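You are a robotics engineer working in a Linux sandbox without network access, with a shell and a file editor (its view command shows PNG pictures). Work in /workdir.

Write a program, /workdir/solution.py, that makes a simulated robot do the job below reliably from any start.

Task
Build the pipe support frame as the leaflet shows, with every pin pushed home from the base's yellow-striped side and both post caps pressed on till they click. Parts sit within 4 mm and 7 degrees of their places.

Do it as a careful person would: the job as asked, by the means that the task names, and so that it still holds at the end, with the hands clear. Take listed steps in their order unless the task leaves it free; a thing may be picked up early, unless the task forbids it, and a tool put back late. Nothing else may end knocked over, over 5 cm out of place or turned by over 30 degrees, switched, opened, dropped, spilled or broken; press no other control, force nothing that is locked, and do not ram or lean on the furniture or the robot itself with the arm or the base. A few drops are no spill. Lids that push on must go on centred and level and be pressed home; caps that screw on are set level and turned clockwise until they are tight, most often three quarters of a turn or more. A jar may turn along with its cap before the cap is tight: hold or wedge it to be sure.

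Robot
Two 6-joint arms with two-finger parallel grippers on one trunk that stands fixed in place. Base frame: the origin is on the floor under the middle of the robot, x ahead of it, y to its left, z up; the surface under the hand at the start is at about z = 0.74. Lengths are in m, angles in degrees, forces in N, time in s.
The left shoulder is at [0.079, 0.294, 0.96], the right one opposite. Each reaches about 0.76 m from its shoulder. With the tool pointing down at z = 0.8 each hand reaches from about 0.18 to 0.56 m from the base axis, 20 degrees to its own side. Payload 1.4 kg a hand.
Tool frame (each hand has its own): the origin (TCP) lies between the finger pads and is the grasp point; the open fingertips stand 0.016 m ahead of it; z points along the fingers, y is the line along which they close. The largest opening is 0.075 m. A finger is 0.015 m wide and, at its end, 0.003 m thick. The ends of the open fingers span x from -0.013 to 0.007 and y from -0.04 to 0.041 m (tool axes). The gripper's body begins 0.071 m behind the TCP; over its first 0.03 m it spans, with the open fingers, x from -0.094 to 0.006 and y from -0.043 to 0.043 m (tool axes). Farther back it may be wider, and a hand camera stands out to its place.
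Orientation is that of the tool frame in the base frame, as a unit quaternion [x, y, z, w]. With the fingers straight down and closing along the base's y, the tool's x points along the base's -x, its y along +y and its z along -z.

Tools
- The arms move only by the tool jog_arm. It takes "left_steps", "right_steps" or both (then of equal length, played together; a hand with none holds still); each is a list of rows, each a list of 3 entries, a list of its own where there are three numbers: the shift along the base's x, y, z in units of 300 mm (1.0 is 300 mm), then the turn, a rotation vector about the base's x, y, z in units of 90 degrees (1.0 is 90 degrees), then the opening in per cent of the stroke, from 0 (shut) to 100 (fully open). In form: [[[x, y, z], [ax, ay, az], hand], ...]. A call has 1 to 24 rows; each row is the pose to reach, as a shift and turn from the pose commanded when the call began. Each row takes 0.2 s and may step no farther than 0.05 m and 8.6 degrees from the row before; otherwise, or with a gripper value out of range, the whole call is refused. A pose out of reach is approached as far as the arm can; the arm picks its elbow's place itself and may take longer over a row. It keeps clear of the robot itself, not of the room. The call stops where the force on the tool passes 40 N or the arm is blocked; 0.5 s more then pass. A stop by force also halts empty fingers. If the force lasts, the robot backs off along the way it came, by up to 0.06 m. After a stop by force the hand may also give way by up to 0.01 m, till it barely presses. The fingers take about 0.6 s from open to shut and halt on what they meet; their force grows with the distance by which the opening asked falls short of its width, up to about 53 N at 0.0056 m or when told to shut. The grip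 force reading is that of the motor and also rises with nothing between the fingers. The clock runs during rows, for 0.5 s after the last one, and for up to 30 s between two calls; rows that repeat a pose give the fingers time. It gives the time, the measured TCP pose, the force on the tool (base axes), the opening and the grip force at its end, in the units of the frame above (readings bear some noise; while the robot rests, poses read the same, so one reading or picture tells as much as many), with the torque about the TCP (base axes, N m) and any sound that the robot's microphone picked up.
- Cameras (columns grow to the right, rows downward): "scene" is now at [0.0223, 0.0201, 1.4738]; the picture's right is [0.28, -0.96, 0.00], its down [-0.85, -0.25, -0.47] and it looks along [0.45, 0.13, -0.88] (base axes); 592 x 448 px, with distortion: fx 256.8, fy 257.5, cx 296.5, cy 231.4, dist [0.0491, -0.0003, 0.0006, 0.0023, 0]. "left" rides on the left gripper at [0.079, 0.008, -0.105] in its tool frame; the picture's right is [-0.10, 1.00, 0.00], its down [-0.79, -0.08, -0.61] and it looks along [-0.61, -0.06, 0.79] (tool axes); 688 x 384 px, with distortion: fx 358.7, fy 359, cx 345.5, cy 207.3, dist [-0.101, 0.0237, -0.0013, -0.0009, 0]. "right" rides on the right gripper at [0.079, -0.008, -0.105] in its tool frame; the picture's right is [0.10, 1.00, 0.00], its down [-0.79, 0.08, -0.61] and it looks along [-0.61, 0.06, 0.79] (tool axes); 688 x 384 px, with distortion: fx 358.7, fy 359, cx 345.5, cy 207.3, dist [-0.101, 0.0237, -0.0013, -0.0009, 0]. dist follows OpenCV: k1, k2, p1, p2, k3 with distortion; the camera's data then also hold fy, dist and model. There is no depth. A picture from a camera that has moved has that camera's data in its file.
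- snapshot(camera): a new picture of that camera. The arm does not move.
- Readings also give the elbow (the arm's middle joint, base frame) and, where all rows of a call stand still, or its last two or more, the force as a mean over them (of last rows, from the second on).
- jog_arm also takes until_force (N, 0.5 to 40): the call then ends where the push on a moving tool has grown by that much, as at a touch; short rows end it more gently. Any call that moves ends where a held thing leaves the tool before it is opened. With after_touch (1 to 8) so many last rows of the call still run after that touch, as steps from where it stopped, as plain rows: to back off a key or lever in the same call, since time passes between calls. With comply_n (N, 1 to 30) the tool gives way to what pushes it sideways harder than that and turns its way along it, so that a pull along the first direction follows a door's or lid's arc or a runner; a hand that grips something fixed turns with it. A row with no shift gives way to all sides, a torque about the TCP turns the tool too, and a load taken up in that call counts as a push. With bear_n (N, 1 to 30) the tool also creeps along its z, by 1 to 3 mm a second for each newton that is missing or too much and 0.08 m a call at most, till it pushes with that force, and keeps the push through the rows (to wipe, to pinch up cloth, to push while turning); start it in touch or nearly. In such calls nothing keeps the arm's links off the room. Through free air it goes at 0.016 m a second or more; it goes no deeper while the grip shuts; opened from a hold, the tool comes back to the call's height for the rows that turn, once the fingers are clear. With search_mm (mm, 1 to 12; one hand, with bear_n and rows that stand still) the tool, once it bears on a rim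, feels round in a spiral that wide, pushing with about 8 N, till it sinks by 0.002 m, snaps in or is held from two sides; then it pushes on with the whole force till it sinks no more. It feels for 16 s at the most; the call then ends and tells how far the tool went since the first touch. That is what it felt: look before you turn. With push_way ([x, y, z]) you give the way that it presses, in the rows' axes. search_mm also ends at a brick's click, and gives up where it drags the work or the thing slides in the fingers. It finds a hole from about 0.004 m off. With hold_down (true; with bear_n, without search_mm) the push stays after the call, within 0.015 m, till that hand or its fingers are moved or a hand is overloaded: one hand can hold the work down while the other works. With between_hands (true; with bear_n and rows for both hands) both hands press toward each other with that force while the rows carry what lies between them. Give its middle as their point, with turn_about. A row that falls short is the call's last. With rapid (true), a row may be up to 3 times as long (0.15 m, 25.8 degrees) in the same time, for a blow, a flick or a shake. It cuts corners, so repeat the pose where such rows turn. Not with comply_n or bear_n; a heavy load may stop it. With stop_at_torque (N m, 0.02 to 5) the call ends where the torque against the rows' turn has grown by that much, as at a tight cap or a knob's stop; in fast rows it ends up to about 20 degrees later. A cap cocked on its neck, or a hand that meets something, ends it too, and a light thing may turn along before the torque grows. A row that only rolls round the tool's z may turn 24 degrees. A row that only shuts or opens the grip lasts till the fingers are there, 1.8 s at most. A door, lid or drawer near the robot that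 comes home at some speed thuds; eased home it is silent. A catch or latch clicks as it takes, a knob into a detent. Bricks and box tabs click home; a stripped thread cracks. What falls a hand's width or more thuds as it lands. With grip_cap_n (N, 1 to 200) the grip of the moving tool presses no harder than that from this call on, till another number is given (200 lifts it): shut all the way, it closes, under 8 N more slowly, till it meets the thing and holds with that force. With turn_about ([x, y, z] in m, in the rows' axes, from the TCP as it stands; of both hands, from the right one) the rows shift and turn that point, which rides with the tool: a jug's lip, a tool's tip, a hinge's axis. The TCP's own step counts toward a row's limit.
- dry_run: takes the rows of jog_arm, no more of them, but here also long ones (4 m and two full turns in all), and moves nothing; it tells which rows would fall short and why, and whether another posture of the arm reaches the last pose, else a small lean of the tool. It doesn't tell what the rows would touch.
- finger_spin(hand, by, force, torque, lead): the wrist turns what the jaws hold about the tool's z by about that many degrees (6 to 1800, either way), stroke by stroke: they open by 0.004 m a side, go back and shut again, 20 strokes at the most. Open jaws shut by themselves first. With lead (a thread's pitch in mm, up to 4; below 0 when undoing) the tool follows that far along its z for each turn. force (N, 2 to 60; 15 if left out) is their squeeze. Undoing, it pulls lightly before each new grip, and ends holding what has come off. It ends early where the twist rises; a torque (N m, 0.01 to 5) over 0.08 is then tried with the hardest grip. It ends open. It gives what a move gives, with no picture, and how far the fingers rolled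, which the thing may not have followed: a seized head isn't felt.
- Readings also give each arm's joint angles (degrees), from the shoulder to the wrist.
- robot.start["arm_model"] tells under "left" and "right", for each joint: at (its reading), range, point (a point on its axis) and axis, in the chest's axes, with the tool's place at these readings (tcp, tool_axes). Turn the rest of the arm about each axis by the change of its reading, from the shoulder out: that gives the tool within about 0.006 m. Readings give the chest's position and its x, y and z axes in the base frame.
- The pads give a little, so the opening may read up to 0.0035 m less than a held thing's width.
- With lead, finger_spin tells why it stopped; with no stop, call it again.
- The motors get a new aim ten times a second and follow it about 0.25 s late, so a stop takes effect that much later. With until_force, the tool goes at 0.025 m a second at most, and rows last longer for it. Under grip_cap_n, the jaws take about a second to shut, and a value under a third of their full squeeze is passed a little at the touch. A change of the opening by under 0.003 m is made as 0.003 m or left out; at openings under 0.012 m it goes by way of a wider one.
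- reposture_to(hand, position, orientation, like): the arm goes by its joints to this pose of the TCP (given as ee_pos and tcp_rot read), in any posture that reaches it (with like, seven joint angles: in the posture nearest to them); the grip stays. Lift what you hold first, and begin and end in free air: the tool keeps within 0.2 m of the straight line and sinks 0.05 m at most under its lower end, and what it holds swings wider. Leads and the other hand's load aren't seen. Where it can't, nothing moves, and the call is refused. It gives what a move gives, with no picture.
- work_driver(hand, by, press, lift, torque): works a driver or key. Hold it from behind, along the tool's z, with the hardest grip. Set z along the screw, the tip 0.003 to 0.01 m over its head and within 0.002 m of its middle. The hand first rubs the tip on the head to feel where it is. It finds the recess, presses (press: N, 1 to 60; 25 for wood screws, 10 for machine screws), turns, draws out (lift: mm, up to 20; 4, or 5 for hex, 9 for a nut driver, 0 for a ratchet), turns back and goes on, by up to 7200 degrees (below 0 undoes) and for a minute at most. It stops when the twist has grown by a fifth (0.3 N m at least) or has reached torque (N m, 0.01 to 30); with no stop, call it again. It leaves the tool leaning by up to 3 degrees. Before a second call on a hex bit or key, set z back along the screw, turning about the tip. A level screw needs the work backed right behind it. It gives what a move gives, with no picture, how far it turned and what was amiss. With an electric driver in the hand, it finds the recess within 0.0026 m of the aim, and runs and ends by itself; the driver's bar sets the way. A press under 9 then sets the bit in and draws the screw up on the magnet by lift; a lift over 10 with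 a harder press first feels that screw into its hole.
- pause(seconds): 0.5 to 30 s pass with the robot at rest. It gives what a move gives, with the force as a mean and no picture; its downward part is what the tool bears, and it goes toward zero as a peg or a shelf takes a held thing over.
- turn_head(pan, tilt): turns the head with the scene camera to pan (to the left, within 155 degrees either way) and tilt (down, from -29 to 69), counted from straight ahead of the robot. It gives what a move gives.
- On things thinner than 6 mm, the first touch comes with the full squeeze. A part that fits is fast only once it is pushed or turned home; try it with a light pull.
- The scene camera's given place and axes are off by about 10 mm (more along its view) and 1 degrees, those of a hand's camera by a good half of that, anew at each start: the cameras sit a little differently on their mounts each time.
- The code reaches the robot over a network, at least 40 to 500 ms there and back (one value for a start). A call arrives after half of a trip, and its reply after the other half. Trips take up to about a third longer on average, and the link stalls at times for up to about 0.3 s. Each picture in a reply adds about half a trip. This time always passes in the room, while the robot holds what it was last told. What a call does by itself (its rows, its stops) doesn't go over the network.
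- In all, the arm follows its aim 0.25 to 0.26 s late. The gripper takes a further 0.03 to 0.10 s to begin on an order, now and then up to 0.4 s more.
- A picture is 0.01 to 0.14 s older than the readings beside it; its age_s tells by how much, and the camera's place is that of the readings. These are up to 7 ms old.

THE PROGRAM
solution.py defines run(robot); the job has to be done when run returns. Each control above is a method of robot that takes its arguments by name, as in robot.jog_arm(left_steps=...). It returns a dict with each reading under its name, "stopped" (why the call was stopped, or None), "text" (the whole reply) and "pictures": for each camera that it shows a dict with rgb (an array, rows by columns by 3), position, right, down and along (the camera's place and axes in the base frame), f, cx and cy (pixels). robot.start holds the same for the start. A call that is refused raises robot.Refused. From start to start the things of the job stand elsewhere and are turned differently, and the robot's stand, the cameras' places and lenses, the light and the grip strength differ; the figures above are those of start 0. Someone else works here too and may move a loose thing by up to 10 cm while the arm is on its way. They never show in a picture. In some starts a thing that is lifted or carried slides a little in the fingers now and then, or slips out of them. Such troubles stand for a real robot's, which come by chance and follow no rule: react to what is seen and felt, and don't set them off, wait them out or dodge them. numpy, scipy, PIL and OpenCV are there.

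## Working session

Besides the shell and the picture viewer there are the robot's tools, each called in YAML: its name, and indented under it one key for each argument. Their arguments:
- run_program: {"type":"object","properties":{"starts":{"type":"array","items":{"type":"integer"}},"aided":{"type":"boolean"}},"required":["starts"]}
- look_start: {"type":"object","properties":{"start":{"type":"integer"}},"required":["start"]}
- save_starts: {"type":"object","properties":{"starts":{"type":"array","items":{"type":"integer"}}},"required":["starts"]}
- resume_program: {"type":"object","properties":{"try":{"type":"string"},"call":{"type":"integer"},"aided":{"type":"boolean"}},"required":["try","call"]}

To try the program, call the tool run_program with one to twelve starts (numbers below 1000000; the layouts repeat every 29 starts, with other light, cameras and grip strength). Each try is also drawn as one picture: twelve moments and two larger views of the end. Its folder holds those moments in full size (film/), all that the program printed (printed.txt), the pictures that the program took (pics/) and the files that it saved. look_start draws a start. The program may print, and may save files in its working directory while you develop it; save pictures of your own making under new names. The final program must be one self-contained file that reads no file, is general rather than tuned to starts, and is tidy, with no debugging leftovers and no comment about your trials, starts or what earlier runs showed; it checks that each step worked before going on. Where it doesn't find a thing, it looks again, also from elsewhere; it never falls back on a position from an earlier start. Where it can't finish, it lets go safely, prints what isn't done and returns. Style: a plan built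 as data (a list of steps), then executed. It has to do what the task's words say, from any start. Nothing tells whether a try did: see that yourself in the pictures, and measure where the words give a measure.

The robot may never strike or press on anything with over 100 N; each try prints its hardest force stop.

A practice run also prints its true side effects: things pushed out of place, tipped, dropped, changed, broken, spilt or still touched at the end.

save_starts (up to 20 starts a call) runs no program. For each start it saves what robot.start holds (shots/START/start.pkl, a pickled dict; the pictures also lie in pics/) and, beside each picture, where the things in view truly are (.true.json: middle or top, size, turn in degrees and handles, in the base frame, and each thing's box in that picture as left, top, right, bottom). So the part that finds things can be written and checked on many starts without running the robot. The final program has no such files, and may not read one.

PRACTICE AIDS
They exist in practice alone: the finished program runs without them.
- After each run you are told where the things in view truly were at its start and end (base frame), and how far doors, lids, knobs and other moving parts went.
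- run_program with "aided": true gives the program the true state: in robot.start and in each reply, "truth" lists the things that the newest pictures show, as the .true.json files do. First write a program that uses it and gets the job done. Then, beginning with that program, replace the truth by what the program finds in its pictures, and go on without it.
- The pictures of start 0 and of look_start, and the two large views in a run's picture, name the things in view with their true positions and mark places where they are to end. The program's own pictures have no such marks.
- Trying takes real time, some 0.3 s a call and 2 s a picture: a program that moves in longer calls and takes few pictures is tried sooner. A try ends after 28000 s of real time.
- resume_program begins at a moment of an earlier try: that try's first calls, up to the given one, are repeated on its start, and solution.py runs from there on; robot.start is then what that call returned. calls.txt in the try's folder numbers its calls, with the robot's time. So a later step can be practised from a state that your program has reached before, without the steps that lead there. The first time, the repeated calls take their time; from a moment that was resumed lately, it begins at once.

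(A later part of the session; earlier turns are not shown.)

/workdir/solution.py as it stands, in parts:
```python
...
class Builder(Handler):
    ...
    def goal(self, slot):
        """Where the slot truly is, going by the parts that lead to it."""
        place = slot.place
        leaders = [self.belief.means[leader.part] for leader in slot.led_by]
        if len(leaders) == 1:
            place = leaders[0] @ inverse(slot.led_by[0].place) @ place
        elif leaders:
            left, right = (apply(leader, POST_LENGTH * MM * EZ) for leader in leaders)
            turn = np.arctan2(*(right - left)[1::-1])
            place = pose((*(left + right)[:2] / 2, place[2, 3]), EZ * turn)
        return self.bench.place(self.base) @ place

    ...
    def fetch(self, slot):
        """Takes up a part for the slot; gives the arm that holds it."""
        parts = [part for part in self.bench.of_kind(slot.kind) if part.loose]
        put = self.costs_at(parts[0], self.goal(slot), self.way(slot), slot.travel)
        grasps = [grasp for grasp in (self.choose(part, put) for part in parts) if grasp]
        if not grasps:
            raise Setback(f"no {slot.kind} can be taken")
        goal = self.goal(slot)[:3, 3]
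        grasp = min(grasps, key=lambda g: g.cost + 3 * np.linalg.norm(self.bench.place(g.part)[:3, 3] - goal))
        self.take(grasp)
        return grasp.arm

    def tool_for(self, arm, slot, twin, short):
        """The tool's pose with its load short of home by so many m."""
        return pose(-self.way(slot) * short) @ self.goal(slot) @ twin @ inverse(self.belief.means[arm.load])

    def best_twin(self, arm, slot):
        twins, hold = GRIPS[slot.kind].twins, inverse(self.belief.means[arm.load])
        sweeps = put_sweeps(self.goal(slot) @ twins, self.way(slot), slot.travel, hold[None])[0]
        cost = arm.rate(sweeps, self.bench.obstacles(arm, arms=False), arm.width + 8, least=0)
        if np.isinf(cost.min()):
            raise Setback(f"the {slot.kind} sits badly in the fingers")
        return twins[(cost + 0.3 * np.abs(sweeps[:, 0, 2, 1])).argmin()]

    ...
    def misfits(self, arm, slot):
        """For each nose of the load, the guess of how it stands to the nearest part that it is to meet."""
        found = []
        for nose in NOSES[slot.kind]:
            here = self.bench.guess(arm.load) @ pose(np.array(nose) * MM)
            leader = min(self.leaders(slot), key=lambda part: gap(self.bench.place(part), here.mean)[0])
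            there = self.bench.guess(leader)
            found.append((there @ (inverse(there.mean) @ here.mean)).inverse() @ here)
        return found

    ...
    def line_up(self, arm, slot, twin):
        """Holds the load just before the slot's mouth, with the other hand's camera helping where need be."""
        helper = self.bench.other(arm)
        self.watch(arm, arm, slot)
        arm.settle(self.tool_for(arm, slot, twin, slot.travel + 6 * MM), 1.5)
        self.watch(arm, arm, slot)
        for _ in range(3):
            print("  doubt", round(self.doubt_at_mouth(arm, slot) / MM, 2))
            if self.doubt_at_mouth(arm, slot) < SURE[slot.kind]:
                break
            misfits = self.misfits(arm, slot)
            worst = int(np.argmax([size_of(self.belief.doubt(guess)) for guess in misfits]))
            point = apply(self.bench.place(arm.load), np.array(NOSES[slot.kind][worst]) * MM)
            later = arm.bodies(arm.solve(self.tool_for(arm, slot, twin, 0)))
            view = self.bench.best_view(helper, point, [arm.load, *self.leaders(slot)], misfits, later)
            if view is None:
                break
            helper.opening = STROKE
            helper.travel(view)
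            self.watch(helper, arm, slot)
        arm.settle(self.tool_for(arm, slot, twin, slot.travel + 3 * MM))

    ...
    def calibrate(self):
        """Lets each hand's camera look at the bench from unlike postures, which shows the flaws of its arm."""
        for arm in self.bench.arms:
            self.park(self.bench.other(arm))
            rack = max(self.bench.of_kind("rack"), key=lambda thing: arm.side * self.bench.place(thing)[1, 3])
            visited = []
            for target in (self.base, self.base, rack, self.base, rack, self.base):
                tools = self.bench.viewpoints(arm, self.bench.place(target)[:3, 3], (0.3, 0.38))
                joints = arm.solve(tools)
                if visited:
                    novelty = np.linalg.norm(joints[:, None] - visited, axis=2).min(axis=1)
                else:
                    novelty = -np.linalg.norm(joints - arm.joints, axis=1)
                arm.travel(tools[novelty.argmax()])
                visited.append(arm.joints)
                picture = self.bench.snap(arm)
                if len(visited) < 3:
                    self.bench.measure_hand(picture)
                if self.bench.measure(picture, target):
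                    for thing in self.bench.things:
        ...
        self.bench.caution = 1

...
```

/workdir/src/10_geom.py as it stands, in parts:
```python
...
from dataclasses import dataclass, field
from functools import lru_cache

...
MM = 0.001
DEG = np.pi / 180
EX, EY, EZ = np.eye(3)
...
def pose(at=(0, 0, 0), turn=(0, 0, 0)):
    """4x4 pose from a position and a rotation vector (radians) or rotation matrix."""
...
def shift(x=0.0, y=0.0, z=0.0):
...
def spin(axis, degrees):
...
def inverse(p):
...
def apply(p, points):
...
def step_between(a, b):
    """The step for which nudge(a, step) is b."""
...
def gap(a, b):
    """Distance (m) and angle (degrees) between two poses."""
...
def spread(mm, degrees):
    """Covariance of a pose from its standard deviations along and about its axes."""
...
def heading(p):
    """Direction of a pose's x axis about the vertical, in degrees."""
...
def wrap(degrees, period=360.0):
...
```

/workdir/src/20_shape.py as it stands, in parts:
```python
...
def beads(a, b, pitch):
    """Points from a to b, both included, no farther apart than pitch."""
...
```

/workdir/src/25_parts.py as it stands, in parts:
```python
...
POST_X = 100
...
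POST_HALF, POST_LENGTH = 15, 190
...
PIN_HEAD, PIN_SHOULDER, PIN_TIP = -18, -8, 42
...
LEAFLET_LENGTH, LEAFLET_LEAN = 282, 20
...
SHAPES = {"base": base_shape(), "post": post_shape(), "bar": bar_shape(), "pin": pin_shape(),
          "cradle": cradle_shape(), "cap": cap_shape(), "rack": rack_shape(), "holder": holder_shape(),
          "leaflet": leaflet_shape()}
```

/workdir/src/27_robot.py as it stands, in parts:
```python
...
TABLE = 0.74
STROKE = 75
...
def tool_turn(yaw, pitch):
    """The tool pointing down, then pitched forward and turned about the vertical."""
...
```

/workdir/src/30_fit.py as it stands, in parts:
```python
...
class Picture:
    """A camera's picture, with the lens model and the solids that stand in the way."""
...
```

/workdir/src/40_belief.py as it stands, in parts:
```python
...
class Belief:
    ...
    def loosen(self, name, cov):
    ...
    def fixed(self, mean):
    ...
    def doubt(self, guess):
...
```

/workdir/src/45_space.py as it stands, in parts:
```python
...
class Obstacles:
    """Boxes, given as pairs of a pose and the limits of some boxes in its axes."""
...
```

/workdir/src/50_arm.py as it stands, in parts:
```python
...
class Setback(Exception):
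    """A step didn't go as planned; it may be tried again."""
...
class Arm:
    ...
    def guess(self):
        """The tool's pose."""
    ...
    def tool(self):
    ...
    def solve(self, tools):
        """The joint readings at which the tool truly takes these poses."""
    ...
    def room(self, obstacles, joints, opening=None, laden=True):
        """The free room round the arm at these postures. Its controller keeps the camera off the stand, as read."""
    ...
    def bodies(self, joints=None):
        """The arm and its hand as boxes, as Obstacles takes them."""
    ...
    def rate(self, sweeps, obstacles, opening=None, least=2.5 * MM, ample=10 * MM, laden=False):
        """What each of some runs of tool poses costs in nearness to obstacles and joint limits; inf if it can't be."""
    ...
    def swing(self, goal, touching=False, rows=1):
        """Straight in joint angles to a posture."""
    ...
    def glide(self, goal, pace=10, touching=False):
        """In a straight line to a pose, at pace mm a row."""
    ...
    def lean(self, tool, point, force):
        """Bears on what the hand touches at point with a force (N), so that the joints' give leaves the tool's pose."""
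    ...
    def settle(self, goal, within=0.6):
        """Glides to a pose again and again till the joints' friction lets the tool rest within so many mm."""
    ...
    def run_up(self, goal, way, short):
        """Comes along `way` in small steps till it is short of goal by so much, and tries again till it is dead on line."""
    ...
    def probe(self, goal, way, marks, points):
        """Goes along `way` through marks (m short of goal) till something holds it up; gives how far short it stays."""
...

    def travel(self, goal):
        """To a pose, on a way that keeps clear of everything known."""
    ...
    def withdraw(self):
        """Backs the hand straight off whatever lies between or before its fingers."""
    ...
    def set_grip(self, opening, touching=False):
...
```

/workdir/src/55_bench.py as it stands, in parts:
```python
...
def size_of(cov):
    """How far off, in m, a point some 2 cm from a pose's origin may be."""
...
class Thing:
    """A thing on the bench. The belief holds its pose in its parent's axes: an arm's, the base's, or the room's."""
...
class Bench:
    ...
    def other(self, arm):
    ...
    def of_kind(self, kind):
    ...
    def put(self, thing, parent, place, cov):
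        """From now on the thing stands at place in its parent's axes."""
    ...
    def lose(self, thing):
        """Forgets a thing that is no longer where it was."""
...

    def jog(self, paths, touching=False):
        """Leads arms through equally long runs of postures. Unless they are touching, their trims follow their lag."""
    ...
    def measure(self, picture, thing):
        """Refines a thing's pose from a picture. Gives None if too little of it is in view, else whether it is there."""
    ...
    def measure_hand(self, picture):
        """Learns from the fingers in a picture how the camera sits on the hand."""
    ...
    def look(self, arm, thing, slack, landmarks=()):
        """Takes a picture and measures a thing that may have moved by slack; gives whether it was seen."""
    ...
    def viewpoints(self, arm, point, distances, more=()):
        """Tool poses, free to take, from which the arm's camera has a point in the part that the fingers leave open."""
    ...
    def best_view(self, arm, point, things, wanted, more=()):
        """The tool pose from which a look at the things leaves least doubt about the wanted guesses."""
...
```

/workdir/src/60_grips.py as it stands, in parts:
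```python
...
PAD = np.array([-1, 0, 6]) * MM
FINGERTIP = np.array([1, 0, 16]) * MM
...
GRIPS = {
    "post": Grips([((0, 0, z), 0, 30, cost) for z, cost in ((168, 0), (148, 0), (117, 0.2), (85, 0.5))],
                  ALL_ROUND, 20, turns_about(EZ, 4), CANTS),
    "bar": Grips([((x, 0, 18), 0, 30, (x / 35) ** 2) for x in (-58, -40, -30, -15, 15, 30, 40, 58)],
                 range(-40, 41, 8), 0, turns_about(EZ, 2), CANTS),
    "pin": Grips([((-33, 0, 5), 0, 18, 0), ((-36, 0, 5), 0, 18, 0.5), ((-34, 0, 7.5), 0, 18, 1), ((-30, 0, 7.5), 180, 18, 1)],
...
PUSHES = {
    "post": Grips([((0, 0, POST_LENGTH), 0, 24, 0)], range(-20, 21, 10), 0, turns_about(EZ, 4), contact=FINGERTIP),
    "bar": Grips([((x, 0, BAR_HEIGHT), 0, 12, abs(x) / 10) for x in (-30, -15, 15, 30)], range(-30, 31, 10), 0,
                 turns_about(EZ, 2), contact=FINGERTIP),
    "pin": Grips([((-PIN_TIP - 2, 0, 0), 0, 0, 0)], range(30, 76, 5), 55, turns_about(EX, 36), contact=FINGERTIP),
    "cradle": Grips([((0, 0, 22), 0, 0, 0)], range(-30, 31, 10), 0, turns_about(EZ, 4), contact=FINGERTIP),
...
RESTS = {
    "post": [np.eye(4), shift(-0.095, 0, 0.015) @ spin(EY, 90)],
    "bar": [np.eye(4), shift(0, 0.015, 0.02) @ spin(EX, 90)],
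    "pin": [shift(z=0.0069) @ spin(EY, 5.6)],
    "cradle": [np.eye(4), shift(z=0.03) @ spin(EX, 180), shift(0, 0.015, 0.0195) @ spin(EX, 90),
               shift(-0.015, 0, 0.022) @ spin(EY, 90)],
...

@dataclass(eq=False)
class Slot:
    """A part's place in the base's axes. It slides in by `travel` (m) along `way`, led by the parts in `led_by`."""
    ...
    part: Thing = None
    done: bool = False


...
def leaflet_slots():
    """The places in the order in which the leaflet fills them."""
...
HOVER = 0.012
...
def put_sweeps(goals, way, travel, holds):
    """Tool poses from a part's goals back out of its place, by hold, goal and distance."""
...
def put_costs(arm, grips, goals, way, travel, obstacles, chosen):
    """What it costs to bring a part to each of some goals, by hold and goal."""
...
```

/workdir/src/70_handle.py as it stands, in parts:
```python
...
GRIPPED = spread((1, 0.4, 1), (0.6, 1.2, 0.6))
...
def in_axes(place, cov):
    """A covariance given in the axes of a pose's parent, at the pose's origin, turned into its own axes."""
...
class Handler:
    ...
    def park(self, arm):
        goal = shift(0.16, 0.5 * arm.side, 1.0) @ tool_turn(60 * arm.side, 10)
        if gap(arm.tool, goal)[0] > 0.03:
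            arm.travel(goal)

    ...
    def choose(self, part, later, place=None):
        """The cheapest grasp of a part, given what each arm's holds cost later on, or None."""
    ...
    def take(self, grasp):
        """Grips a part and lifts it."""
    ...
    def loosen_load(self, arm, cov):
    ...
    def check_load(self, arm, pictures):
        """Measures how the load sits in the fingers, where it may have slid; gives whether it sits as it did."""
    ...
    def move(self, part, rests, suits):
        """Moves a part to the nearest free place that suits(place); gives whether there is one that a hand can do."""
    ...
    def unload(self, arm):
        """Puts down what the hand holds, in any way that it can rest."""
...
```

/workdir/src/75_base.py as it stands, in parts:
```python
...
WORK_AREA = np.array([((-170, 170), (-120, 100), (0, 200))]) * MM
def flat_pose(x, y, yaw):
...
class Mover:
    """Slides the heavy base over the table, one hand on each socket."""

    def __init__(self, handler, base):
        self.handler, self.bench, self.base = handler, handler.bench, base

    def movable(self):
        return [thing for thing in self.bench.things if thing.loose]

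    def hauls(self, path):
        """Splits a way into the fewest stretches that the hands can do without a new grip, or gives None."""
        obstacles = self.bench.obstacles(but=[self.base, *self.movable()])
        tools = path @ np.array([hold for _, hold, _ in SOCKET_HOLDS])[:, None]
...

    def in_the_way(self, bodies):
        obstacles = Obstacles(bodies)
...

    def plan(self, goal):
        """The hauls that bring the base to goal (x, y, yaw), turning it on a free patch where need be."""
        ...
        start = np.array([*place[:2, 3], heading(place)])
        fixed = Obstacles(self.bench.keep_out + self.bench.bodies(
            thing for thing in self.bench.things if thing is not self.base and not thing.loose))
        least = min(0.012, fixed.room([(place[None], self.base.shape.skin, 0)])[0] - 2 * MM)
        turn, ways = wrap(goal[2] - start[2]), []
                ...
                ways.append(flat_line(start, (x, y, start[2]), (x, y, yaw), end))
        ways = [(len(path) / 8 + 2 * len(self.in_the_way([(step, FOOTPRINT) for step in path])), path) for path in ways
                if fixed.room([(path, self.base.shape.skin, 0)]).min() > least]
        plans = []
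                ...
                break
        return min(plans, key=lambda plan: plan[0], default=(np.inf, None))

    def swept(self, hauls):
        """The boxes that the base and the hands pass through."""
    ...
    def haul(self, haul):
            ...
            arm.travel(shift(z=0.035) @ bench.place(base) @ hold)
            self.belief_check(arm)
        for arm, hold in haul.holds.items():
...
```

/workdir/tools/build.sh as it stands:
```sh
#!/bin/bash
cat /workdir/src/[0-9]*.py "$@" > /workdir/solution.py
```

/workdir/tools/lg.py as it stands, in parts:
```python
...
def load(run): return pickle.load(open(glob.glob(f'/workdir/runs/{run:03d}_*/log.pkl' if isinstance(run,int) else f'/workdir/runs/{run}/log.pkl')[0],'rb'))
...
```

```bash
cd /workdir && export OMP_NUM_THREADS=1 OPENBLAS_NUM_THREADS=1 && sed -i 's/belief_check/find_again/' src/75_base.py && cat > src/78_build.py <<'E'


# ---------------------------------------------------------------- building the frame

@dataclass
class Fitting:
    """How a kind of part goes into its place. Lengths are in mm."""
    noses: list         # the points that go in first
    sure: float         # the doubt about them that will do for a try
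    pitch: float        # between the spots that are tried when they miss
    enough: float       # how far short of home the part may be let go
    seated: np.ndarray  # how it may lie in its place
    forces: tuple       # the presses (N) that are tried in turn to bring it home


FITTINGS = {
    "post": Fitting([(0, 0, 0)], 1.3, 4, 7, spread((0.7, 0.7, 2), (0.8, 0.8, 1.5)), (4, 8)),
    "pin": Fitting([(PIN_TIP, 0, 0)], 0.8, 3, 12, spread((3, 0.7, 0.7), (0.1, 1.5, 1.5)), (4, 8, 12)),
    "bar": Fitting([(-POST_X, 0, 0), (POST_X, 0, 0)], 0.5, 1.5, 7, spread((1, 1, 2), (2, 0.7, 0.5)), (4, 8)),
    "cradle": Fitting([(0, 0, 0)], 0.8, 3, 6, spread((1.5, 1, 2), (2, 1, 2)), (4, 8)),
    "cap": Fitting([(0, 0, 0)], 0.6, 1.8, 5.5, spread((1, 1, 2), (2, 2, 2)), (26, 32, 36)),
}
SHOVED = spread((1.5, 1.5, 0.01), (0.01, 0.01, 0.7))
ROCKED = spread((0.2, 0.2, 0.01), (0.3, 0.3, 0.3))
AROUND = [radius * np.array([np.cos(a * DEG), np.sin(a * DEG)])
          for radius, first in ((1, 0), (1.75, 30)) for a in first + np.array([0, 180, 60, 240, 120, 300])]


class Builder(Handler):
    def __init__(self, bench, slots):
        super().__init__(bench)
        self.slots = slots

    @property
    def base(self):
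        return self.bench.of_kind("base")[0]

    def goal(self, slot):
        """Where the slot truly is, going by the parts that lead to it."""
        place = slot.place
        leaders = [self.belief.means[leader.part] for leader in slot.led_by]
        if len(leaders) == 1:
            place = leaders[0] @ inverse(slot.led_by[0].place) @ place
        elif leaders:
            left, right = (apply(leader, POST_LENGTH * MM * EZ) for leader in leaders)
            turn = np.arctan2(*(right - left)[1::-1])
            place = pose((*(left + right)[:2] / 2, place[2, 3]), EZ * turn)
        return self.bench.place(self.base) @ place

    def way(self, slot):
        return self.bench.place(self.base)[:3, :3] @ slot.way

    def leaders(self, slot):
        return [leader.part for leader in slot.led_by] or [self.base]

    # ------------------------------------------------------------ getting ready

    def ease(self, place):
        """What the hardest places would cost the hands with the base standing at place; inf if one is out of reach."""
        loose = [thing for thing in self.bench.things if thing.loose]
        standing, total = [(place, self.base.shape.bulk)], 0
        if self.bench.gap_to_fixtures(self.base, place) < 0.01:
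            return np.inf
        for slot in self.slots:
            goal, grips = place @ slot.place, GRIPS[slot.kind]
            if slot.kind != "cap" and np.isfinite(total):
                obstacles = self.bench.obstacles(but=[self.base, *loose], more=standing)
                total += min((put_costs(arm, grips, goal @ grips.twins, place[:3, :3] @ slot.way, slot.travel, obstacles,
                                        grips.costs < 1.8) + grips.costs[:, None]).min() for arm in self.bench.arms)
            standing.append((goal, SHAPES[slot.kind].bulk))
        return total

    def choose_site(self):
        """The pose (x, y, yaw) in which the frame is best built: the base's own, if that will do."""
        place = self.bench.place(self.base)
        here = np.array([*place[:2, 3], heading(place)])
        if abs(wrap(here[2] + 90)) < 30 and self.ease(place) < EASY:
            return here
        middle = np.mean([self.bench.place(rack)[1, 3] for rack in self.bench.of_kind("rack")])
        side, rated = np.sign(middle), []
        for x, y, skew in SITES:
            site = np.array([x, middle + side * y, -90 - side * skew])
            rated.append((self.ease(flat_pose(*site)), site))
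            if rated[-1][0] < EASY:
                break
        cost, site = min(rated, key=lambda pair: pair[0])
        if np.isinf(cost):
            raise Setback("there is no room to build")
        return site

    def clear(self, bodies):
        """Moves the loose parts out of some boxes, and keeps them out from then on."""
        self.reserved = bodies
        while in_the_way := self.bench.loose_in(bodies):
            in_the_way.sort(key=lambda part: part.kind != "post")
            if not any(self.move(part, RESTS[part.kind][:2], lambda place: True) for part in in_the_way):
                raise Setback(f"a {in_the_way[0].kind} can't be moved out of the way")

    def set_up_base(self):
        """Brings the base's striped side round to the robot, with free room about it."""
        site = self.choose_site()
        mover, area = Mover(self.bench, self.base), [(flat_pose(*site), WORK_AREA)]
        hauls = mover.plan(site) if gap(self.bench.place(self.base), flat_pose(*site)) > (MM, 0) else []
        self.clear(area + mover.swept(hauls))
        for haul in hauls:
            mover.haul(haul)
        distance, angle = gap(self.bench.place(self.base), flat_pose(*site))
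        if distance > 0.012 or angle > 5:
            raise Setback("the base hasn't reached its place")
        self.reserved = area

    # ------------------------------------------------------------ bringing a part

    def costs_at(self, slot, but=()):
        """What each arm's holds cost if they are to bring a part into the slot."""
        grips = GRIPS[slot.kind]
        return {arm: put_costs(arm, grips, self.goal(slot) @ grips.twins, self.way(slot), slot.travel,
                               self.bench.obstacles(arm, but, arms=False), grips.every).min(axis=1) for arm in self.bench.arms}

    def fetch(self, slot):
        """Takes up a part for the slot, after laying it anew if no grasp suits; gives the arm that holds it."""
        goal, rests = self.goal(slot)[:3, 3], RESTS[slot.kind]
        for _ in range(5):
            parts = [part for part in self.bench.of_kind(slot.kind) if part.loose]
            if not parts:
                raise Setback(f"no {slot.kind} is to be seen")
            later = self.costs_at(slot, parts)
            if not any(np.isfinite(costs).any() for costs in later.values()):
                self.make_room(goal, [])
                continue
            grasps = [grasp for grasp in (self.choose(part, later) for part in parts) if grasp]
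            if grasps:
                grasp = min(grasps, key=lambda g: g.cost + 3 * np.linalg.norm(self.bench.place(g.part)[:3, 3] - goal))
                self.take(grasp)
                return grasp.arm
            if not any(self.move(part, rests[:1], lambda place: self.choose(part, later, place)) for part in parts):
                if not any(self.move(part, rests, lambda place: gap(place, self.bench.place(part))[1] > 80) for part in parts):
                    self.make_room(self.bench.place(parts[0])[:3, 3], parts[:1])
        raise Setback(f"no {slot.kind} can be taken")

    def make_room(self, point, but):
        """Moves the loose part that lies nearest to a point well away from it."""
        def distance(place):
            return np.linalg.norm(place[:2, 3] - point[:2])

        near = sorted((part for part in self.bench.things if part.loose and part not in but and part.kind != "pin"),
                      key=lambda part: distance(self.bench.place(part)))
        if not any(self.move(part, RESTS[part.kind][:2], lambda place: distance(place) > 0.25) for part in near[:3]):
            raise Setback("the hands have no room")

    def tool_for(self, arm, slot, twin, short):
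        """The tool's pose with its load short of home by so many m."""
        return pose(-self.way(slot) * short) @ self.goal(slot) @ twin @ inverse(self.belief.means[arm.load])

    def best_twin(self, arm, slot):
        twins, hold = GRIPS[slot.kind].twins, inverse(self.belief.means[arm.load])
        sweeps = put_sweeps(self.goal(slot) @ twins, self.way(slot), slot.travel, hold[None])[0]
        cost = arm.rate(sweeps, self.bench.obstacles(arm, arms=False), arm.width + 8, least=0)
        if np.isinf(cost.min()):
            raise Setback(f"the {slot.kind} sits badly in the fingers")
        return twins[(cost + 0.3 * np.abs(sweeps[:, 0, 2, 1])).argmin()]

    # ------------------------------------------------------------ putting it in

    def misfits(self, arm, slot):
        """For each nose of the load, the guess of how it stands to the nearest part that it is to meet."""
        found = []
        for nose in FITTINGS[slot.kind].noses:
            here = self.bench.guess(arm.load) @ pose(np.array(nose) * MM)
            leader = min(self.leaders(slot), key=lambda part: gap(self.bench.place(part), here.mean)[0])
            there = self.bench.guess(leader)
            found.append((there @ (inverse(there.mean) @ here.mean)).inverse() @ here)
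        return found

    def doubts_at_mouth(self, arm, slot):
        across = np.eye(6)
        along = self.bench.place(arm.load)[:3, :3].T @ self.way(slot)
        across[:3, :3] -= 0.7 * np.outer(along, along)
        return [size_of(across @ self.belief.doubt(guess) @ across.T) for guess in self.misfits(arm, slot)]

    def watch(self, eyes, arm, slot):
        """A look at the load and at what it is to meet; gives whether the load sits as it did."""
        pictures = [self.bench.snap(eye) for eye in eyes]
        for picture in pictures:
            for thing in dict.fromkeys([self.base, *self.leaders(slot)]):
                self.bench.measure(picture, thing)
        return self.check_load(arm, pictures)

    def line_up(self, arm, slot, twin, wary):
        """Holds the load just before the slot's mouth, with the other hand's camera helping where need be."""
        helper, fitting = self.bench.other(arm), FITTINGS[slot.kind]
        wary |= not self.watch([arm], arm, slot)
        arm.settle(self.tool_for(arm, slot, twin, slot.travel + 9 * MM), 1.5)
        wary |= not self.watch([arm], arm, slot)
        for _ in range(2):
            doubts = self.doubts_at_mouth(arm, slot)
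            if max(doubts) < fitting.sure * MM and not wary:
                break
            point = apply(self.bench.place(arm.load), np.array(fitting.noses[np.argmax(doubts)]) * MM)
            later = arm.bodies(arm.solve(self.tool_for(arm, slot, twin, 0)))
            view = self.bench.best_view(helper, point, [arm.load, *self.leaders(slot)], self.misfits(arm, slot), later)
            if view is None:
                break
            helper.opening = STROKE
            helper.travel(view)
            wary = not self.watch([helper, arm], arm, slot)

    def feed(self, arm, slot):
        """Slides the load in, and tries a little aside or aslant where it is held up; gives how far short it stays."""
        fitting, way = FITTINGS[slot.kind], self.way(slot)
        twin = self.best_twin(arm, slot)
        arm.travel(self.tool_for(arm, slot, twin, slot.travel + HOVER))
        across = np.linalg.svd(way[None])[2][1:]
        mouth = slot.travel - np.arange(-0.5, 10, 2.5) * MM
        marks = np.r_[mouth[mouth > 0], beads(max(mouth[-1], 0), 0, 0.007)[1:], -np.arange(2, 8, 2) * MM]
        asides, slants, aside, slant = iter(AROUND), itertools.cycle(AROUND), np.zeros(2), np.zeros(2)
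        for attempt in range(len(AROUND) + 2):
            self.line_up(arm, slot, twin, attempt > 0)
            noses = apply(self.belief.means[arm.load], np.array(fitting.noses) * MM)
            pivot = pose(apply(self.tool_for(arm, slot, twin, slot.travel), noses.mean(axis=0)))
            change = pivot @ pose(aside @ across * fitting.pitch * MM, slant @ across * 2.5 * DEG) @ inverse(pivot)
            goal, along = change @ self.tool_for(arm, slot, twin, 0), change[:3, :3] @ way
            arm.run_up(goal, along, slot.travel + 2.5 * MM)
            arm.retreat = pose(-along * (slot.travel + HOVER)) @ goal
            short = arm.probe(goal, along, marks, noses)
            if short < fitting.enough * MM:
                return short
            arm.back_out()
            self.loosen_load(arm, GRIPPED)
            for leader in slot.led_by:
                self.belief.loosen(leader.part, ROCKED)
            if attempt and short > slot.travel - 0.014:
                aside = next(asides)
            elif attempt:
                slant = next(slants)
        raise Setback(f"the {slot.kind} doesn't go in")

    def mount(self, slot):
        """Fills a slot and makes sure that the part is home."""
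        if not slot.part:
            arm = self.fetch(slot)
            short = self.feed(arm, slot)
            self.park(self.bench.other(arm))
            arm.set_grip(arm.width + 9)
            slot.part, arm.retreat = arm.load, None
            place = inverse(self.bench.place(self.base)) @ self.goal(slot)
            self.bench.put(slot.part, self.base, pose(-slot.way * max(short, 0)) @ place, FITTINGS[slot.kind].seated)
            self.belief.loosen(self.base, SHOVED)
            arm.withdraw()
        self.secure(slot)

    # ------------------------------------------------------------ making sure

    def inspect(self, slot):
        """Looks at the part in a slot; gives how far it is short of home, aside (both in mm), and turned (degrees)."""
        part, seated = slot.part, FITTINGS[slot.kind].seated
        point = self.bench.place(part)[:3, 3] + (0.12 * EZ if slot.kind == "post" else 0)
        near, far = sorted(self.bench.arms, key=lambda arm: np.linalg.norm(arm.tool[:3, 3] - point))
        for arm in (near, near, far, near):
            self.park(self.bench.other(arm))
            view = self.bench.best_view(arm, point, [part, self.base, *self.leaders(slot)], [self.belief[part]])
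            if view is not None:
                arm.opening = STROKE
                arm.travel(view)
                if self.bench.look(arm, part, 6 * seated, dict.fromkeys([self.base, *self.leaders(slot)])):
                    off = step_between(self.goal(slot), self.bench.place(part))
                    way = slot.place[:3, :3].T @ slot.way
                    return -off[:3] @ way / MM, np.linalg.norm(np.cross(off[:3], way)) / MM, np.linalg.norm(off[3:]) / DEG
        raise Setback(f"the {slot.name} isn't to be seen")

    def press(self, slot, force):
        """Pushes a part towards home with the fingertips, no harder than force."""
        part, pushes, way = slot.part, PUSHES[slot.kind], self.way(slot)
        place = self.bench.place(part)
        short = max((self.goal(slot) - place)[:3, 3] @ way, 0)
        homes = pose(way * short) @ place @ pushes.twins
        options = []
        for arm in self.bench.arms:
            costs = put_costs(arm, pushes, homes, way, short + 5 * MM, self.bench.obstacles(arm, [part], arms=False), pushes.every)
            costs += pushes.costs[:, None] + np.linalg.norm(arm.tool[:3, 3] - place[:3, 3])
            options.append((costs.min(), arm, *np.unravel_index(costs.argmin(), costs.shape)))
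        cost, arm, hold, twin = min(options, key=lambda option: option[0])
        if np.isinf(cost):
            raise Setback(f"no finger reaches the {slot.name}")
        goal = homes[twin] @ pushes.holds[hold]
        self.park(self.bench.other(arm))
        arm.set_grip(pushes.widths[hold])
        arm.travel(pose(-way * (short + 5 * MM + HOVER)) @ goal)
        arm.retreat = arm.tool
        arm.run_up(goal, way, short + 5 * MM)
        short = arm.probe(goal, way, np.arange(short + 2 * MM, -0.012, -2.5 * MM), [FINGERTIP])
        touch = pose(-way * short) @ goal
        for push in np.arange(force, 0, -4)[::-1]:
            if "click" in arm.lean(touch, apply(touch, FINGERTIP), push * way)["text"]:
                slot.clicked = True
                break
        arm.swing(arm.solve(touch), touching=True, rows=3)
        arm.back_out()
        self.bench.put(part, self.base, inverse(self.bench.place(self.base)) @ pose(-way * max(short, 0)) @ self.goal(slot),
                       FITTINGS[slot.kind].seated)
        self.belief.loosen(self.base, SHOVED)

    def secure(self, slot):
        """Inspects a part and presses it till it is home; one that sits wrong is left to be taken up again."""
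        slot.done = False
        for force in (*FITTINGS[slot.kind].forces, None):
            short, aside, turned = self.inspect(slot)
            if slot.kind in ("cradle", "cap") and not slot.clicked and (aside > 2.8 or turned > 6 or short > 7):
                self.bench.put(slot.part, None, self.bench.place(slot.part), spread(1, 1))
                slot.part = None
                raise Setback(f"the {slot.name} sits askew")
            if short < (1.5 if force else 3) and turned < 6 and (slot.clicked or slot.kind != "cap"):
                slot.done = True
                return
            if force:
                self.press(slot, force)
        raise Setback(f"the {slot.name} isn't home")

    def calibrate(self):
        """Lets each hand's camera look at the bench from unlike postures, which shows the flaws of its arm."""
        for arm in self.bench.arms:
            self.park(self.bench.other(arm))
            rack = max(self.bench.of_kind("rack"), key=lambda thing: arm.side * self.bench.place(thing)[1, 3])
            visited = []
            for target in (self.base, self.base, rack, self.base, rack, self.base):
                tools = self.bench.viewpoints(arm, self.bench.place(target)[:3, 3], (0.3, 0.38))
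                joints = arm.solve(tools)
                if visited:
                    novelty = np.linalg.norm(joints[:, None] - visited, axis=2).min(axis=1)
                else:
                    novelty = -np.linalg.norm(joints - arm.joints, axis=1)
                arm.travel(tools[novelty.argmax()])
                visited.append(arm.joints)
                picture = self.bench.snap(arm)
                if len(visited) < 3:
                    self.bench.measure_hand(picture)
                if self.bench.measure(picture, target):
                    for thing in self.bench.things:
                        if thing is not target and thing.kind != "leaflet":
                            self.bench.measure(picture, thing)
        self.bench.caution = 1

    def let_go(self):
        """Frees both hands, puts down what they hold, and parks them."""
        for arm in self.bench.arms:
            if arm.load and arm.width < 8:
                self.bench.lose(arm.load)
            if not arm.load and arm.opening < arm.width:
                arm.set_grip(arm.width + 12)
            if arm.retreat is not None:
                arm.back_out()
        for arm in sorted(self.bench.arms, key=lambda arm: bool(arm.load)):
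            if arm.load:
                self.unload(arm)
            if gap(arm.tool, parking(arm))[0] > 0.03:
                arm.withdraw()
                self.park(arm)
E
cat > src/85_plan.py <<'E'


# ---------------------------------------------------------------- the plan

@dataclass
class Step:
    name: str
    action: object
    tries: int = 5


def make_plan(builder, surveyor):
    return [Step("find the parts", surveyor.first_look),
            Step("calibrate the arms", builder.calibrate),
            Step("set the base up with its striped side to the robot", builder.set_up_base, 8),
            *(Step(f"fit the {slot.name}", partial(builder.mount, slot)) for slot in builder.slots),
            *(Step(f"check the {slot.name}", partial(builder.mount, slot)) for slot in builder.slots
              if slot.kind in ("pin", "cradle")),
            Step("clear the hands", builder.let_go)]


def attempt(step, recover, setbacks):
    """Carries a step out, starting afresh after each setback; gives whether it is done."""
    for count in range(step.tries):
        try:
            if count:
                recover()
            step.action()
            return True
        except setbacks as why:
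            print(f"{step.name}: {why}")
    return False


def run(robot):
    bench = Bench(robot)
    builder, surveyor = Builder(bench, leaflet_slots()), Surveyor(bench)
    plan, setbacks = make_plan(builder, surveyor), (Setback, robot.Refused)

    def recover():
        builder.let_go()
        surveyor.look_round()

    for index, step in enumerate(plan):
        if not attempt(step, recover, setbacks):
            attempt(Step("let go", builder.let_go, 3), lambda: None, setbacks)
            print("Not done: " + "; ".join(step.name for step in plan[index:]))
            return
    print("The frame is built.")
E
python - <<'E'
def sub(p,*pairs):
    s=open(p).read()
    for a,b in pairs:
        assert a in s,(p,a)
        s=s.replace(a,b)
    open(p,'w').write(s)
sub('src/10_geom.py',('import lru_cache','import lru_cache, partial'))
sub('src/60_grips.py',('    done: bool = False\n','    clicked: bool = False\n'))
sub('src/78_build.py',('        slot.done = False\n',''),('                slot.done = True\n',''),
 ('AROUND = [','SITES = [(x, y, skew) for x in (0.445, 0.46, 0.43) for y, skew in ((0.03, 8), (0, 8), (0.045, 0), (-0.03, 8), (0.02, 18))]\nEASY = 20\nAROUND = ['))
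sub('src/50_arm.py',('''    def travel(self, goal):''','''    def back_out(self):
        """Goes straight back to where the hand was last free."""
        goal, self.retreat = self.retreat, None
        self.glide(goal, 6, touching=True)

    def travel(self, goal):'''))
sub('src/70_handle.py',('''        goal = shift(0.16, 0.5 * arm.side, 1.0) @ tool_turn(60 * arm.side, 10)
        if gap(arm.tool, goal)[0] > 0.03:
            arm.travel(goal)''','''        if gap(arm.tool, parking(arm))[0] > 0.03:
            arm.travel(parking(arm))'''),
 ('''@dataclass
class Grasp''','''def parking(arm):
    """Where a hand is out of the other's way and out of the scene camera's view of the table."""
    return shift(0.16, 0.5 * arm.side, 1.0) @ tool_turn(60 * arm.side, 10)


@dataclass
class Grasp'''))
sub('src/55_bench.py',('''    def jog(self''','''    def gap_to_fixtures(self, thing, places):
        """The least room between a thing at some places and all that is not to be moved."""
        fixtures = self.bodies(other for other in self.things if other.parent is None and not other.loose and other is not thing)
        return Obstacles(self.keep_out + fixtures).room([(places.reshape(-1, 4, 4), thing.shape.skin, 0)]).min()

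    def loose_in(self, bodies):
        """The loose parts that lie in or close by some boxes."""
        obstacles = Obstacles(bodies)
        return [part for part in self.things
                if part.loose and obstacles.room([(self.place(part)[None], part.shape.skin, 0)])[0] < 0.012]

    def jog(self'''))
s=open('src/75_base.py').read()
i=s.index('    def in_the_way'); j=s.index('    def plan')
s=s[:i]+s[j:]
open('src/75_base.py','w').write(s)
sub('src/75_base.py',('''    def __init__(self, handler, base):
        self.handler, self.bench, self.base = handler, handler.bench, base

    def movable(self):
        return [thing for thing in self.bench.things if thing.loose]
''','''    def __init__(self, bench, base):
        self.bench, self.base = bench, base
'''),('but=[self.base, *self.movable()]','but=[self.base, *(thing for thing in self.bench.things if thing.loose)]'),
('''        fixed = Obstacles(self.bench.keep_out + self.bench.bodies(
            thing for thing in self.bench.things if thing is not self.base and not thing.loose))
        least = min(0.012, fixed.room([(place[None], self.base.shape.skin, 0)])[0] - 2 * MM)''','''        least = min(0.012, self.bench.gap_to_fixtures(self.base, place) - 2 * MM)'''),
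('len(self.in_the_way(','len(self.bench.loose_in('),('fixed.room([(path, self.base.shape.skin, 0)]).min() > least','self.bench.gap_to_fixtures(self.base, path) > least'),
('''        return min(plans, key=lambda plan: plan[0], default=(np.inf, None))''','''        if not plans:
            raise Setback("the hands can't bring the base into place")
        return min(plans, key=lambda plan: plan[0])[1]'''))
E
cat > src/65_survey.py <<'E'


class Surveyor:
    def __init__(self, bench):
        self.bench = bench
E
cat > tools/tail.py <<'E'


# ---- development only
import pickle, time, traceback, zlib
np.set_printoptions(precision=2, suppress=True, linewidth=200)
KIND={'frame base':'base','frame post':'post','frame crossbar':'bar','frame pin':'pin','pipe cradle':'cradle','post cap':'cap'}
CALLS=[]; NOTES=[]; FITS=[]; BENCH=[]; EYES={}
def note(*a): NOTES.append(f'[{len(CALLS)}] '+' '.join(str(x) for x in a))
class Logged:
    def __init__(s,robot): s.robot=robot; s.start=robot.start; s.Refused=robot.Refused
    def __getattr__(s,name):
        def call(**kw):
            r=getattr(s.robot,name)(**kw); CALLS.append((name,kw,r))
            extra=[l for l in r['text'].split('\n') if any(w in l for w in ('sound','click','heard','stop','reach','thud','left the'))and not l.startswith('stops so far')]
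            if extra: note('!!',extra)
            if name=='snapshot' and 'truth' in r and BENCH: compare(r['truth'])
            return r
        return call
def true_pose(t):
    k=KIND[t['name']]; h={'pin':0,'base':.0285,'post':.095,'bar':.015,'cradle':.015,'cap':.0115}[k]
    P=pose(t['centre'])@spin(EZ,t['yaw'])
    if k=='pin': return P@spin(EZ,90)@spin(EY,t['tilt']-90)
    return P@spin(EX,t['tilt'])@shift(z=-h)
MID={'pin':0,'base':.0285,'post':.095,'bar':.015,'cradle':.015,'cap':.0115}
LAST={}
def compare(T):
    b=BENCH[0]
    for arm in b.arms:
        if arm.load:
            P=b.place(arm.load)@shift(z=MID[arm.load.kind]); c=[t for t in T if KIND.get(t['name'])==arm.load.kind]
            if c:
                t=min(c,key=lambda t:np.linalg.norm(t['centre']-P[:3,3]))
                ax=P[:3,0 if arm.load.kind=='pin' else 2]
                note('     truth-belief',arm.load.kind,((t['centre']-P[:3,3])/MM).round(0),'tilt',t['tilt'],round(np.degrees(np.arccos(ax[2])),1),'yaw',t['yaw'],round(heading(P)-90*(arm.load.kind=='pin'),1))
def mmdeg(s): return np.r_[s[:3]/MM,s[3:]/DEG].round(1)
_match=Bench.match
def match(self,picture,thing,slack=0):
    eye=self.eye(picture); prior=(eye.inverse()@self.guess(thing)).mean
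    f=_match(self,picture,thing,slack); EYES[picture.call]=eye.mean
    if f.points>=12:
        FITS.append(dict(call=picture.call,kind=thing.kind,prior=prior,place=f.place,support=f.support,points=f.points,surprise=f.surprise,wide=np.ndim(slack)>0,held=isinstance(thing.parent,Arm),eye=picture.arm and picture.arm.name,blockers=[(p,[x.corners for x in so],m) for p,so,m in picture.blockers]))
        if not np.ndim(slack): note('   fit',picture.call+1,picture.arm and picture.arm.name,thing.kind,'held' if isinstance(thing.parent,Arm) else '',f'n{f.points} sup {f.support:.2f} sur {f.surprise:.1f}',mmdeg(step_between(prior,f.place)))
    return f
Bench.match=match
_snap=Bench.snap
def snap(self,arm=None):
    p=_snap(self,arm); p.call=len(CALLS)-1; return p
Bench.snap=snap
_follow=Bench.follow
def follow(self,pictures,thing,slack):
    a=self.belief.means[thing]; m=_follow(self,pictures,thing,slack)
    if m: note('  MOVED',thing.kind,mmdeg(step_between(a,self.belief.means[thing])))
    return m
Bench.follow=follow
def traced(cls,name,show=lambda *a:'',after=None):
    old=getattr(cls,name)
    def new(self,*a,**k):
        if show: note(name,show(self,*a))
        r=old(self,*a,**k)
        if after: note(' ',name,'->',after(self,r,*a))
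        return r
    setattr(cls,name,new)
xyz=lambda g:g[:3,3].round(3).tolist()
traced(Arm,'travel',lambda s,g:f'{s.name} {xyz(g)}')
traced(Arm,'probe',None,lambda s,r,g,w,*a:f'short {r/MM:.1f} side {(np.cross((g-s.tool)[:3,3],w)/MM).round(1)}')
traced(Arm,'lean',None,lambda s,r,t,p,f:f'{np.linalg.norm(f):.0f} N read {r[s.name+"_wrist_force"]} off {mmdeg(step_between(t,s.tool))}')
traced(Handler,'take',lambda s,g:f'{g.arm.name} {g.part.kind} cost {g.cost:.1f} hold {g.hold} {(GRIPS[g.part.kind].holds[g.hold]@pose(PAD))[:3,3]*1000} lean {np.degrees(np.arccos(-GRIPS[g.part.kind].holds[g.hold][2,2])):.0f} twin {g.twin} cant {g.cant} way {g.way}')
traced(Handler,'set_down',lambda s,a,p:f'{a.load.kind} {xyz(p)}')
traced(Builder,'mount',lambda s,sl:'======== '+sl.name)
traced(Builder,'inspect',None,lambda s,r,sl:f'{sl.name} {np.round(r,1)}')
traced(Builder,'doubts_at_mouth',None,lambda s,r,*a:np.round(np.array(r)/MM,2))
traced(Builder,'ease',None,lambda s,r,p:f'{xyz(p)} {heading(p):.0f} {r:.1f}')
traced(Mover,'haul',lambda s,h:f'======== {xyz(h.path[0])} {heading(h.path[0]):.0f} to {xyz(h.path[-1])} {heading(h.path[-1]):.0f}',lambda s,r,h:f'{xyz(s.bench.place(s.base))} {heading(s.bench.place(s.base)):.1f}')
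traced(Mover,'felt',None,lambda s,r,h:r.round(3).tolist())
_print=print
def print(*a): note('PRINT',*a); _print(f'[{len(CALLS)}]',*a)
_init=Bench.__init__
def init(self,robot): _init(self,robot); BENCH.append(self)
Bench.__init__=init
def dump():
    for n,k,r in CALLS:
        for p in r.get('pictures',{}).values():
            if n!='snapshot': p.pop('rgb',None)
    pickle.dump(dict(calls=CALLS,fits=FITS,eyes=EYES),open('log.pkl','wb')); open('notes.txt','w').write('\n'.join(NOTES)+'\n')
_run=run
def run(robot):
    t0=time.process_time()
    try: _run(Logged(robot))
    except Exception: note(traceback.format_exc()); _print(traceback.format_exc()[-600:])
    finally: _print('cpu',round(time.process_time()-t0),'calls',len(CALLS)); dump()
E
cat > tools/aided.py <<'E'
def aided_put(bench,T,rng):
    for th in [t for t in bench.things if t.loose]: bench.lose(th)
    placed=[(t.kind,apply(bench.place(t),EZ*MID[t.kind])) for t in bench.things if t.kind in MID]
    for t in T:
        k=KIND.get(t['name'])
        if k=='base' and bench.of_kind('base'):
            b=bench.of_kind('base')[0]
            if gap(bench.place(b),true_pose(t))[0]>.015: bench.put(b,None,true_pose(t),spread((5,5,0.3),(0.1,0.1,3)))
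        elif k and not any(k==a and np.linalg.norm(p-t['centre'])<.02 for a,p in placed):
            n=0 if k=='pin' else 1; P=true_pose(t); P=pose(P[:3,3])@pose(n*np.r_[rng.normal(size=2)*0.003,0],EZ*n*rng.normal()*2*DEG)@pose(-P[:3,3])@P
            bench.put(Thing(k),None,P,in_axes(P,spread((5,5,0.3),(0.1,0.1,3))))
        if t['name']=='leaflet' and not bench.of_kind('leaflet'):
            bench.put(Thing('leaflet'),None,pose((*t['centre'][:2],TABLE),EZ*(t['yaw']+90)*DEG)@shift(-0.0965)@spin(EY,LEAFLET_LEAN),spread(5,1))
    if not bench.of_kind('rack'):
        P=np.array([bench.place(p)[:3,3] for p in bench.of_kind('pin')]); c0=np.median(P[P[:,1]<0],axis=0)*[1,1,0]+[0,.3,TABLE]
        for s in(1,-1):
            c=c0+[0,.3*s,0]
            bench.put(Thing('rack'),None,pose(c),spread((5,5,0.3),(0.1,0.1,1)))
            bench.put(Thing('holder'),None,pose(c+[0.13,-s*0.066,0]),spread((8,8,0.3),(0.1,0.1,1)))
        bench.keep_out=[(np.eye(4),np.array([((0,1),(c0[1]+.53,1),(.74,.8))]))]
        bench.bare=lambda p:(p[...,0]>c0[0]-.21)&(p[...,1]>c0[1]-.44)&(p[...,1]<c0[1]+.5)
def look_round(self):
    self.bench.robot.turn_head(pan=0,tilt=58); self.bench.snap(); aided_put(self.bench,CALLS[-1][2]['truth'],np.random.default_rng(1))
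def first_look(self):
    bench=self.bench
    for arm in bench.arms: arm.glide(shift(z=max(0,0.99-arm.tool[2,3]))@arm.tool); arm.swing(arm.solve(parking(arm)))
    for pan,tilt in((22,62),(-22,62),(0,45)): bench.robot.turn_head(pan=pan,tilt=tilt); bench.snap()
    look_round(self)
    for arm in bench.arms: bench.lenses[arm.name]=Picture(bench.robot.start['pictures'][arm.name],arm)
Surveyor.first_look=first_look; Surveyor.look_round=look_round
E
cat > /tmp/short.py <<'E'
_plan=make_plan
def make_plan(b,s): return _plan(b,s)[:2]+[Step('park',b.let_go),Step('again',s.look_round)]
E
tools/build.sh tools/tail.py tools/aided.py /tmp/short.py && python -c "import solution" && echo ok; df -h /workdir | tail -1; du -sh runs/010*
```

```text
ok
/dev/vda        252G  1.9G   80G   3% /
129M	runs/010_start13
```

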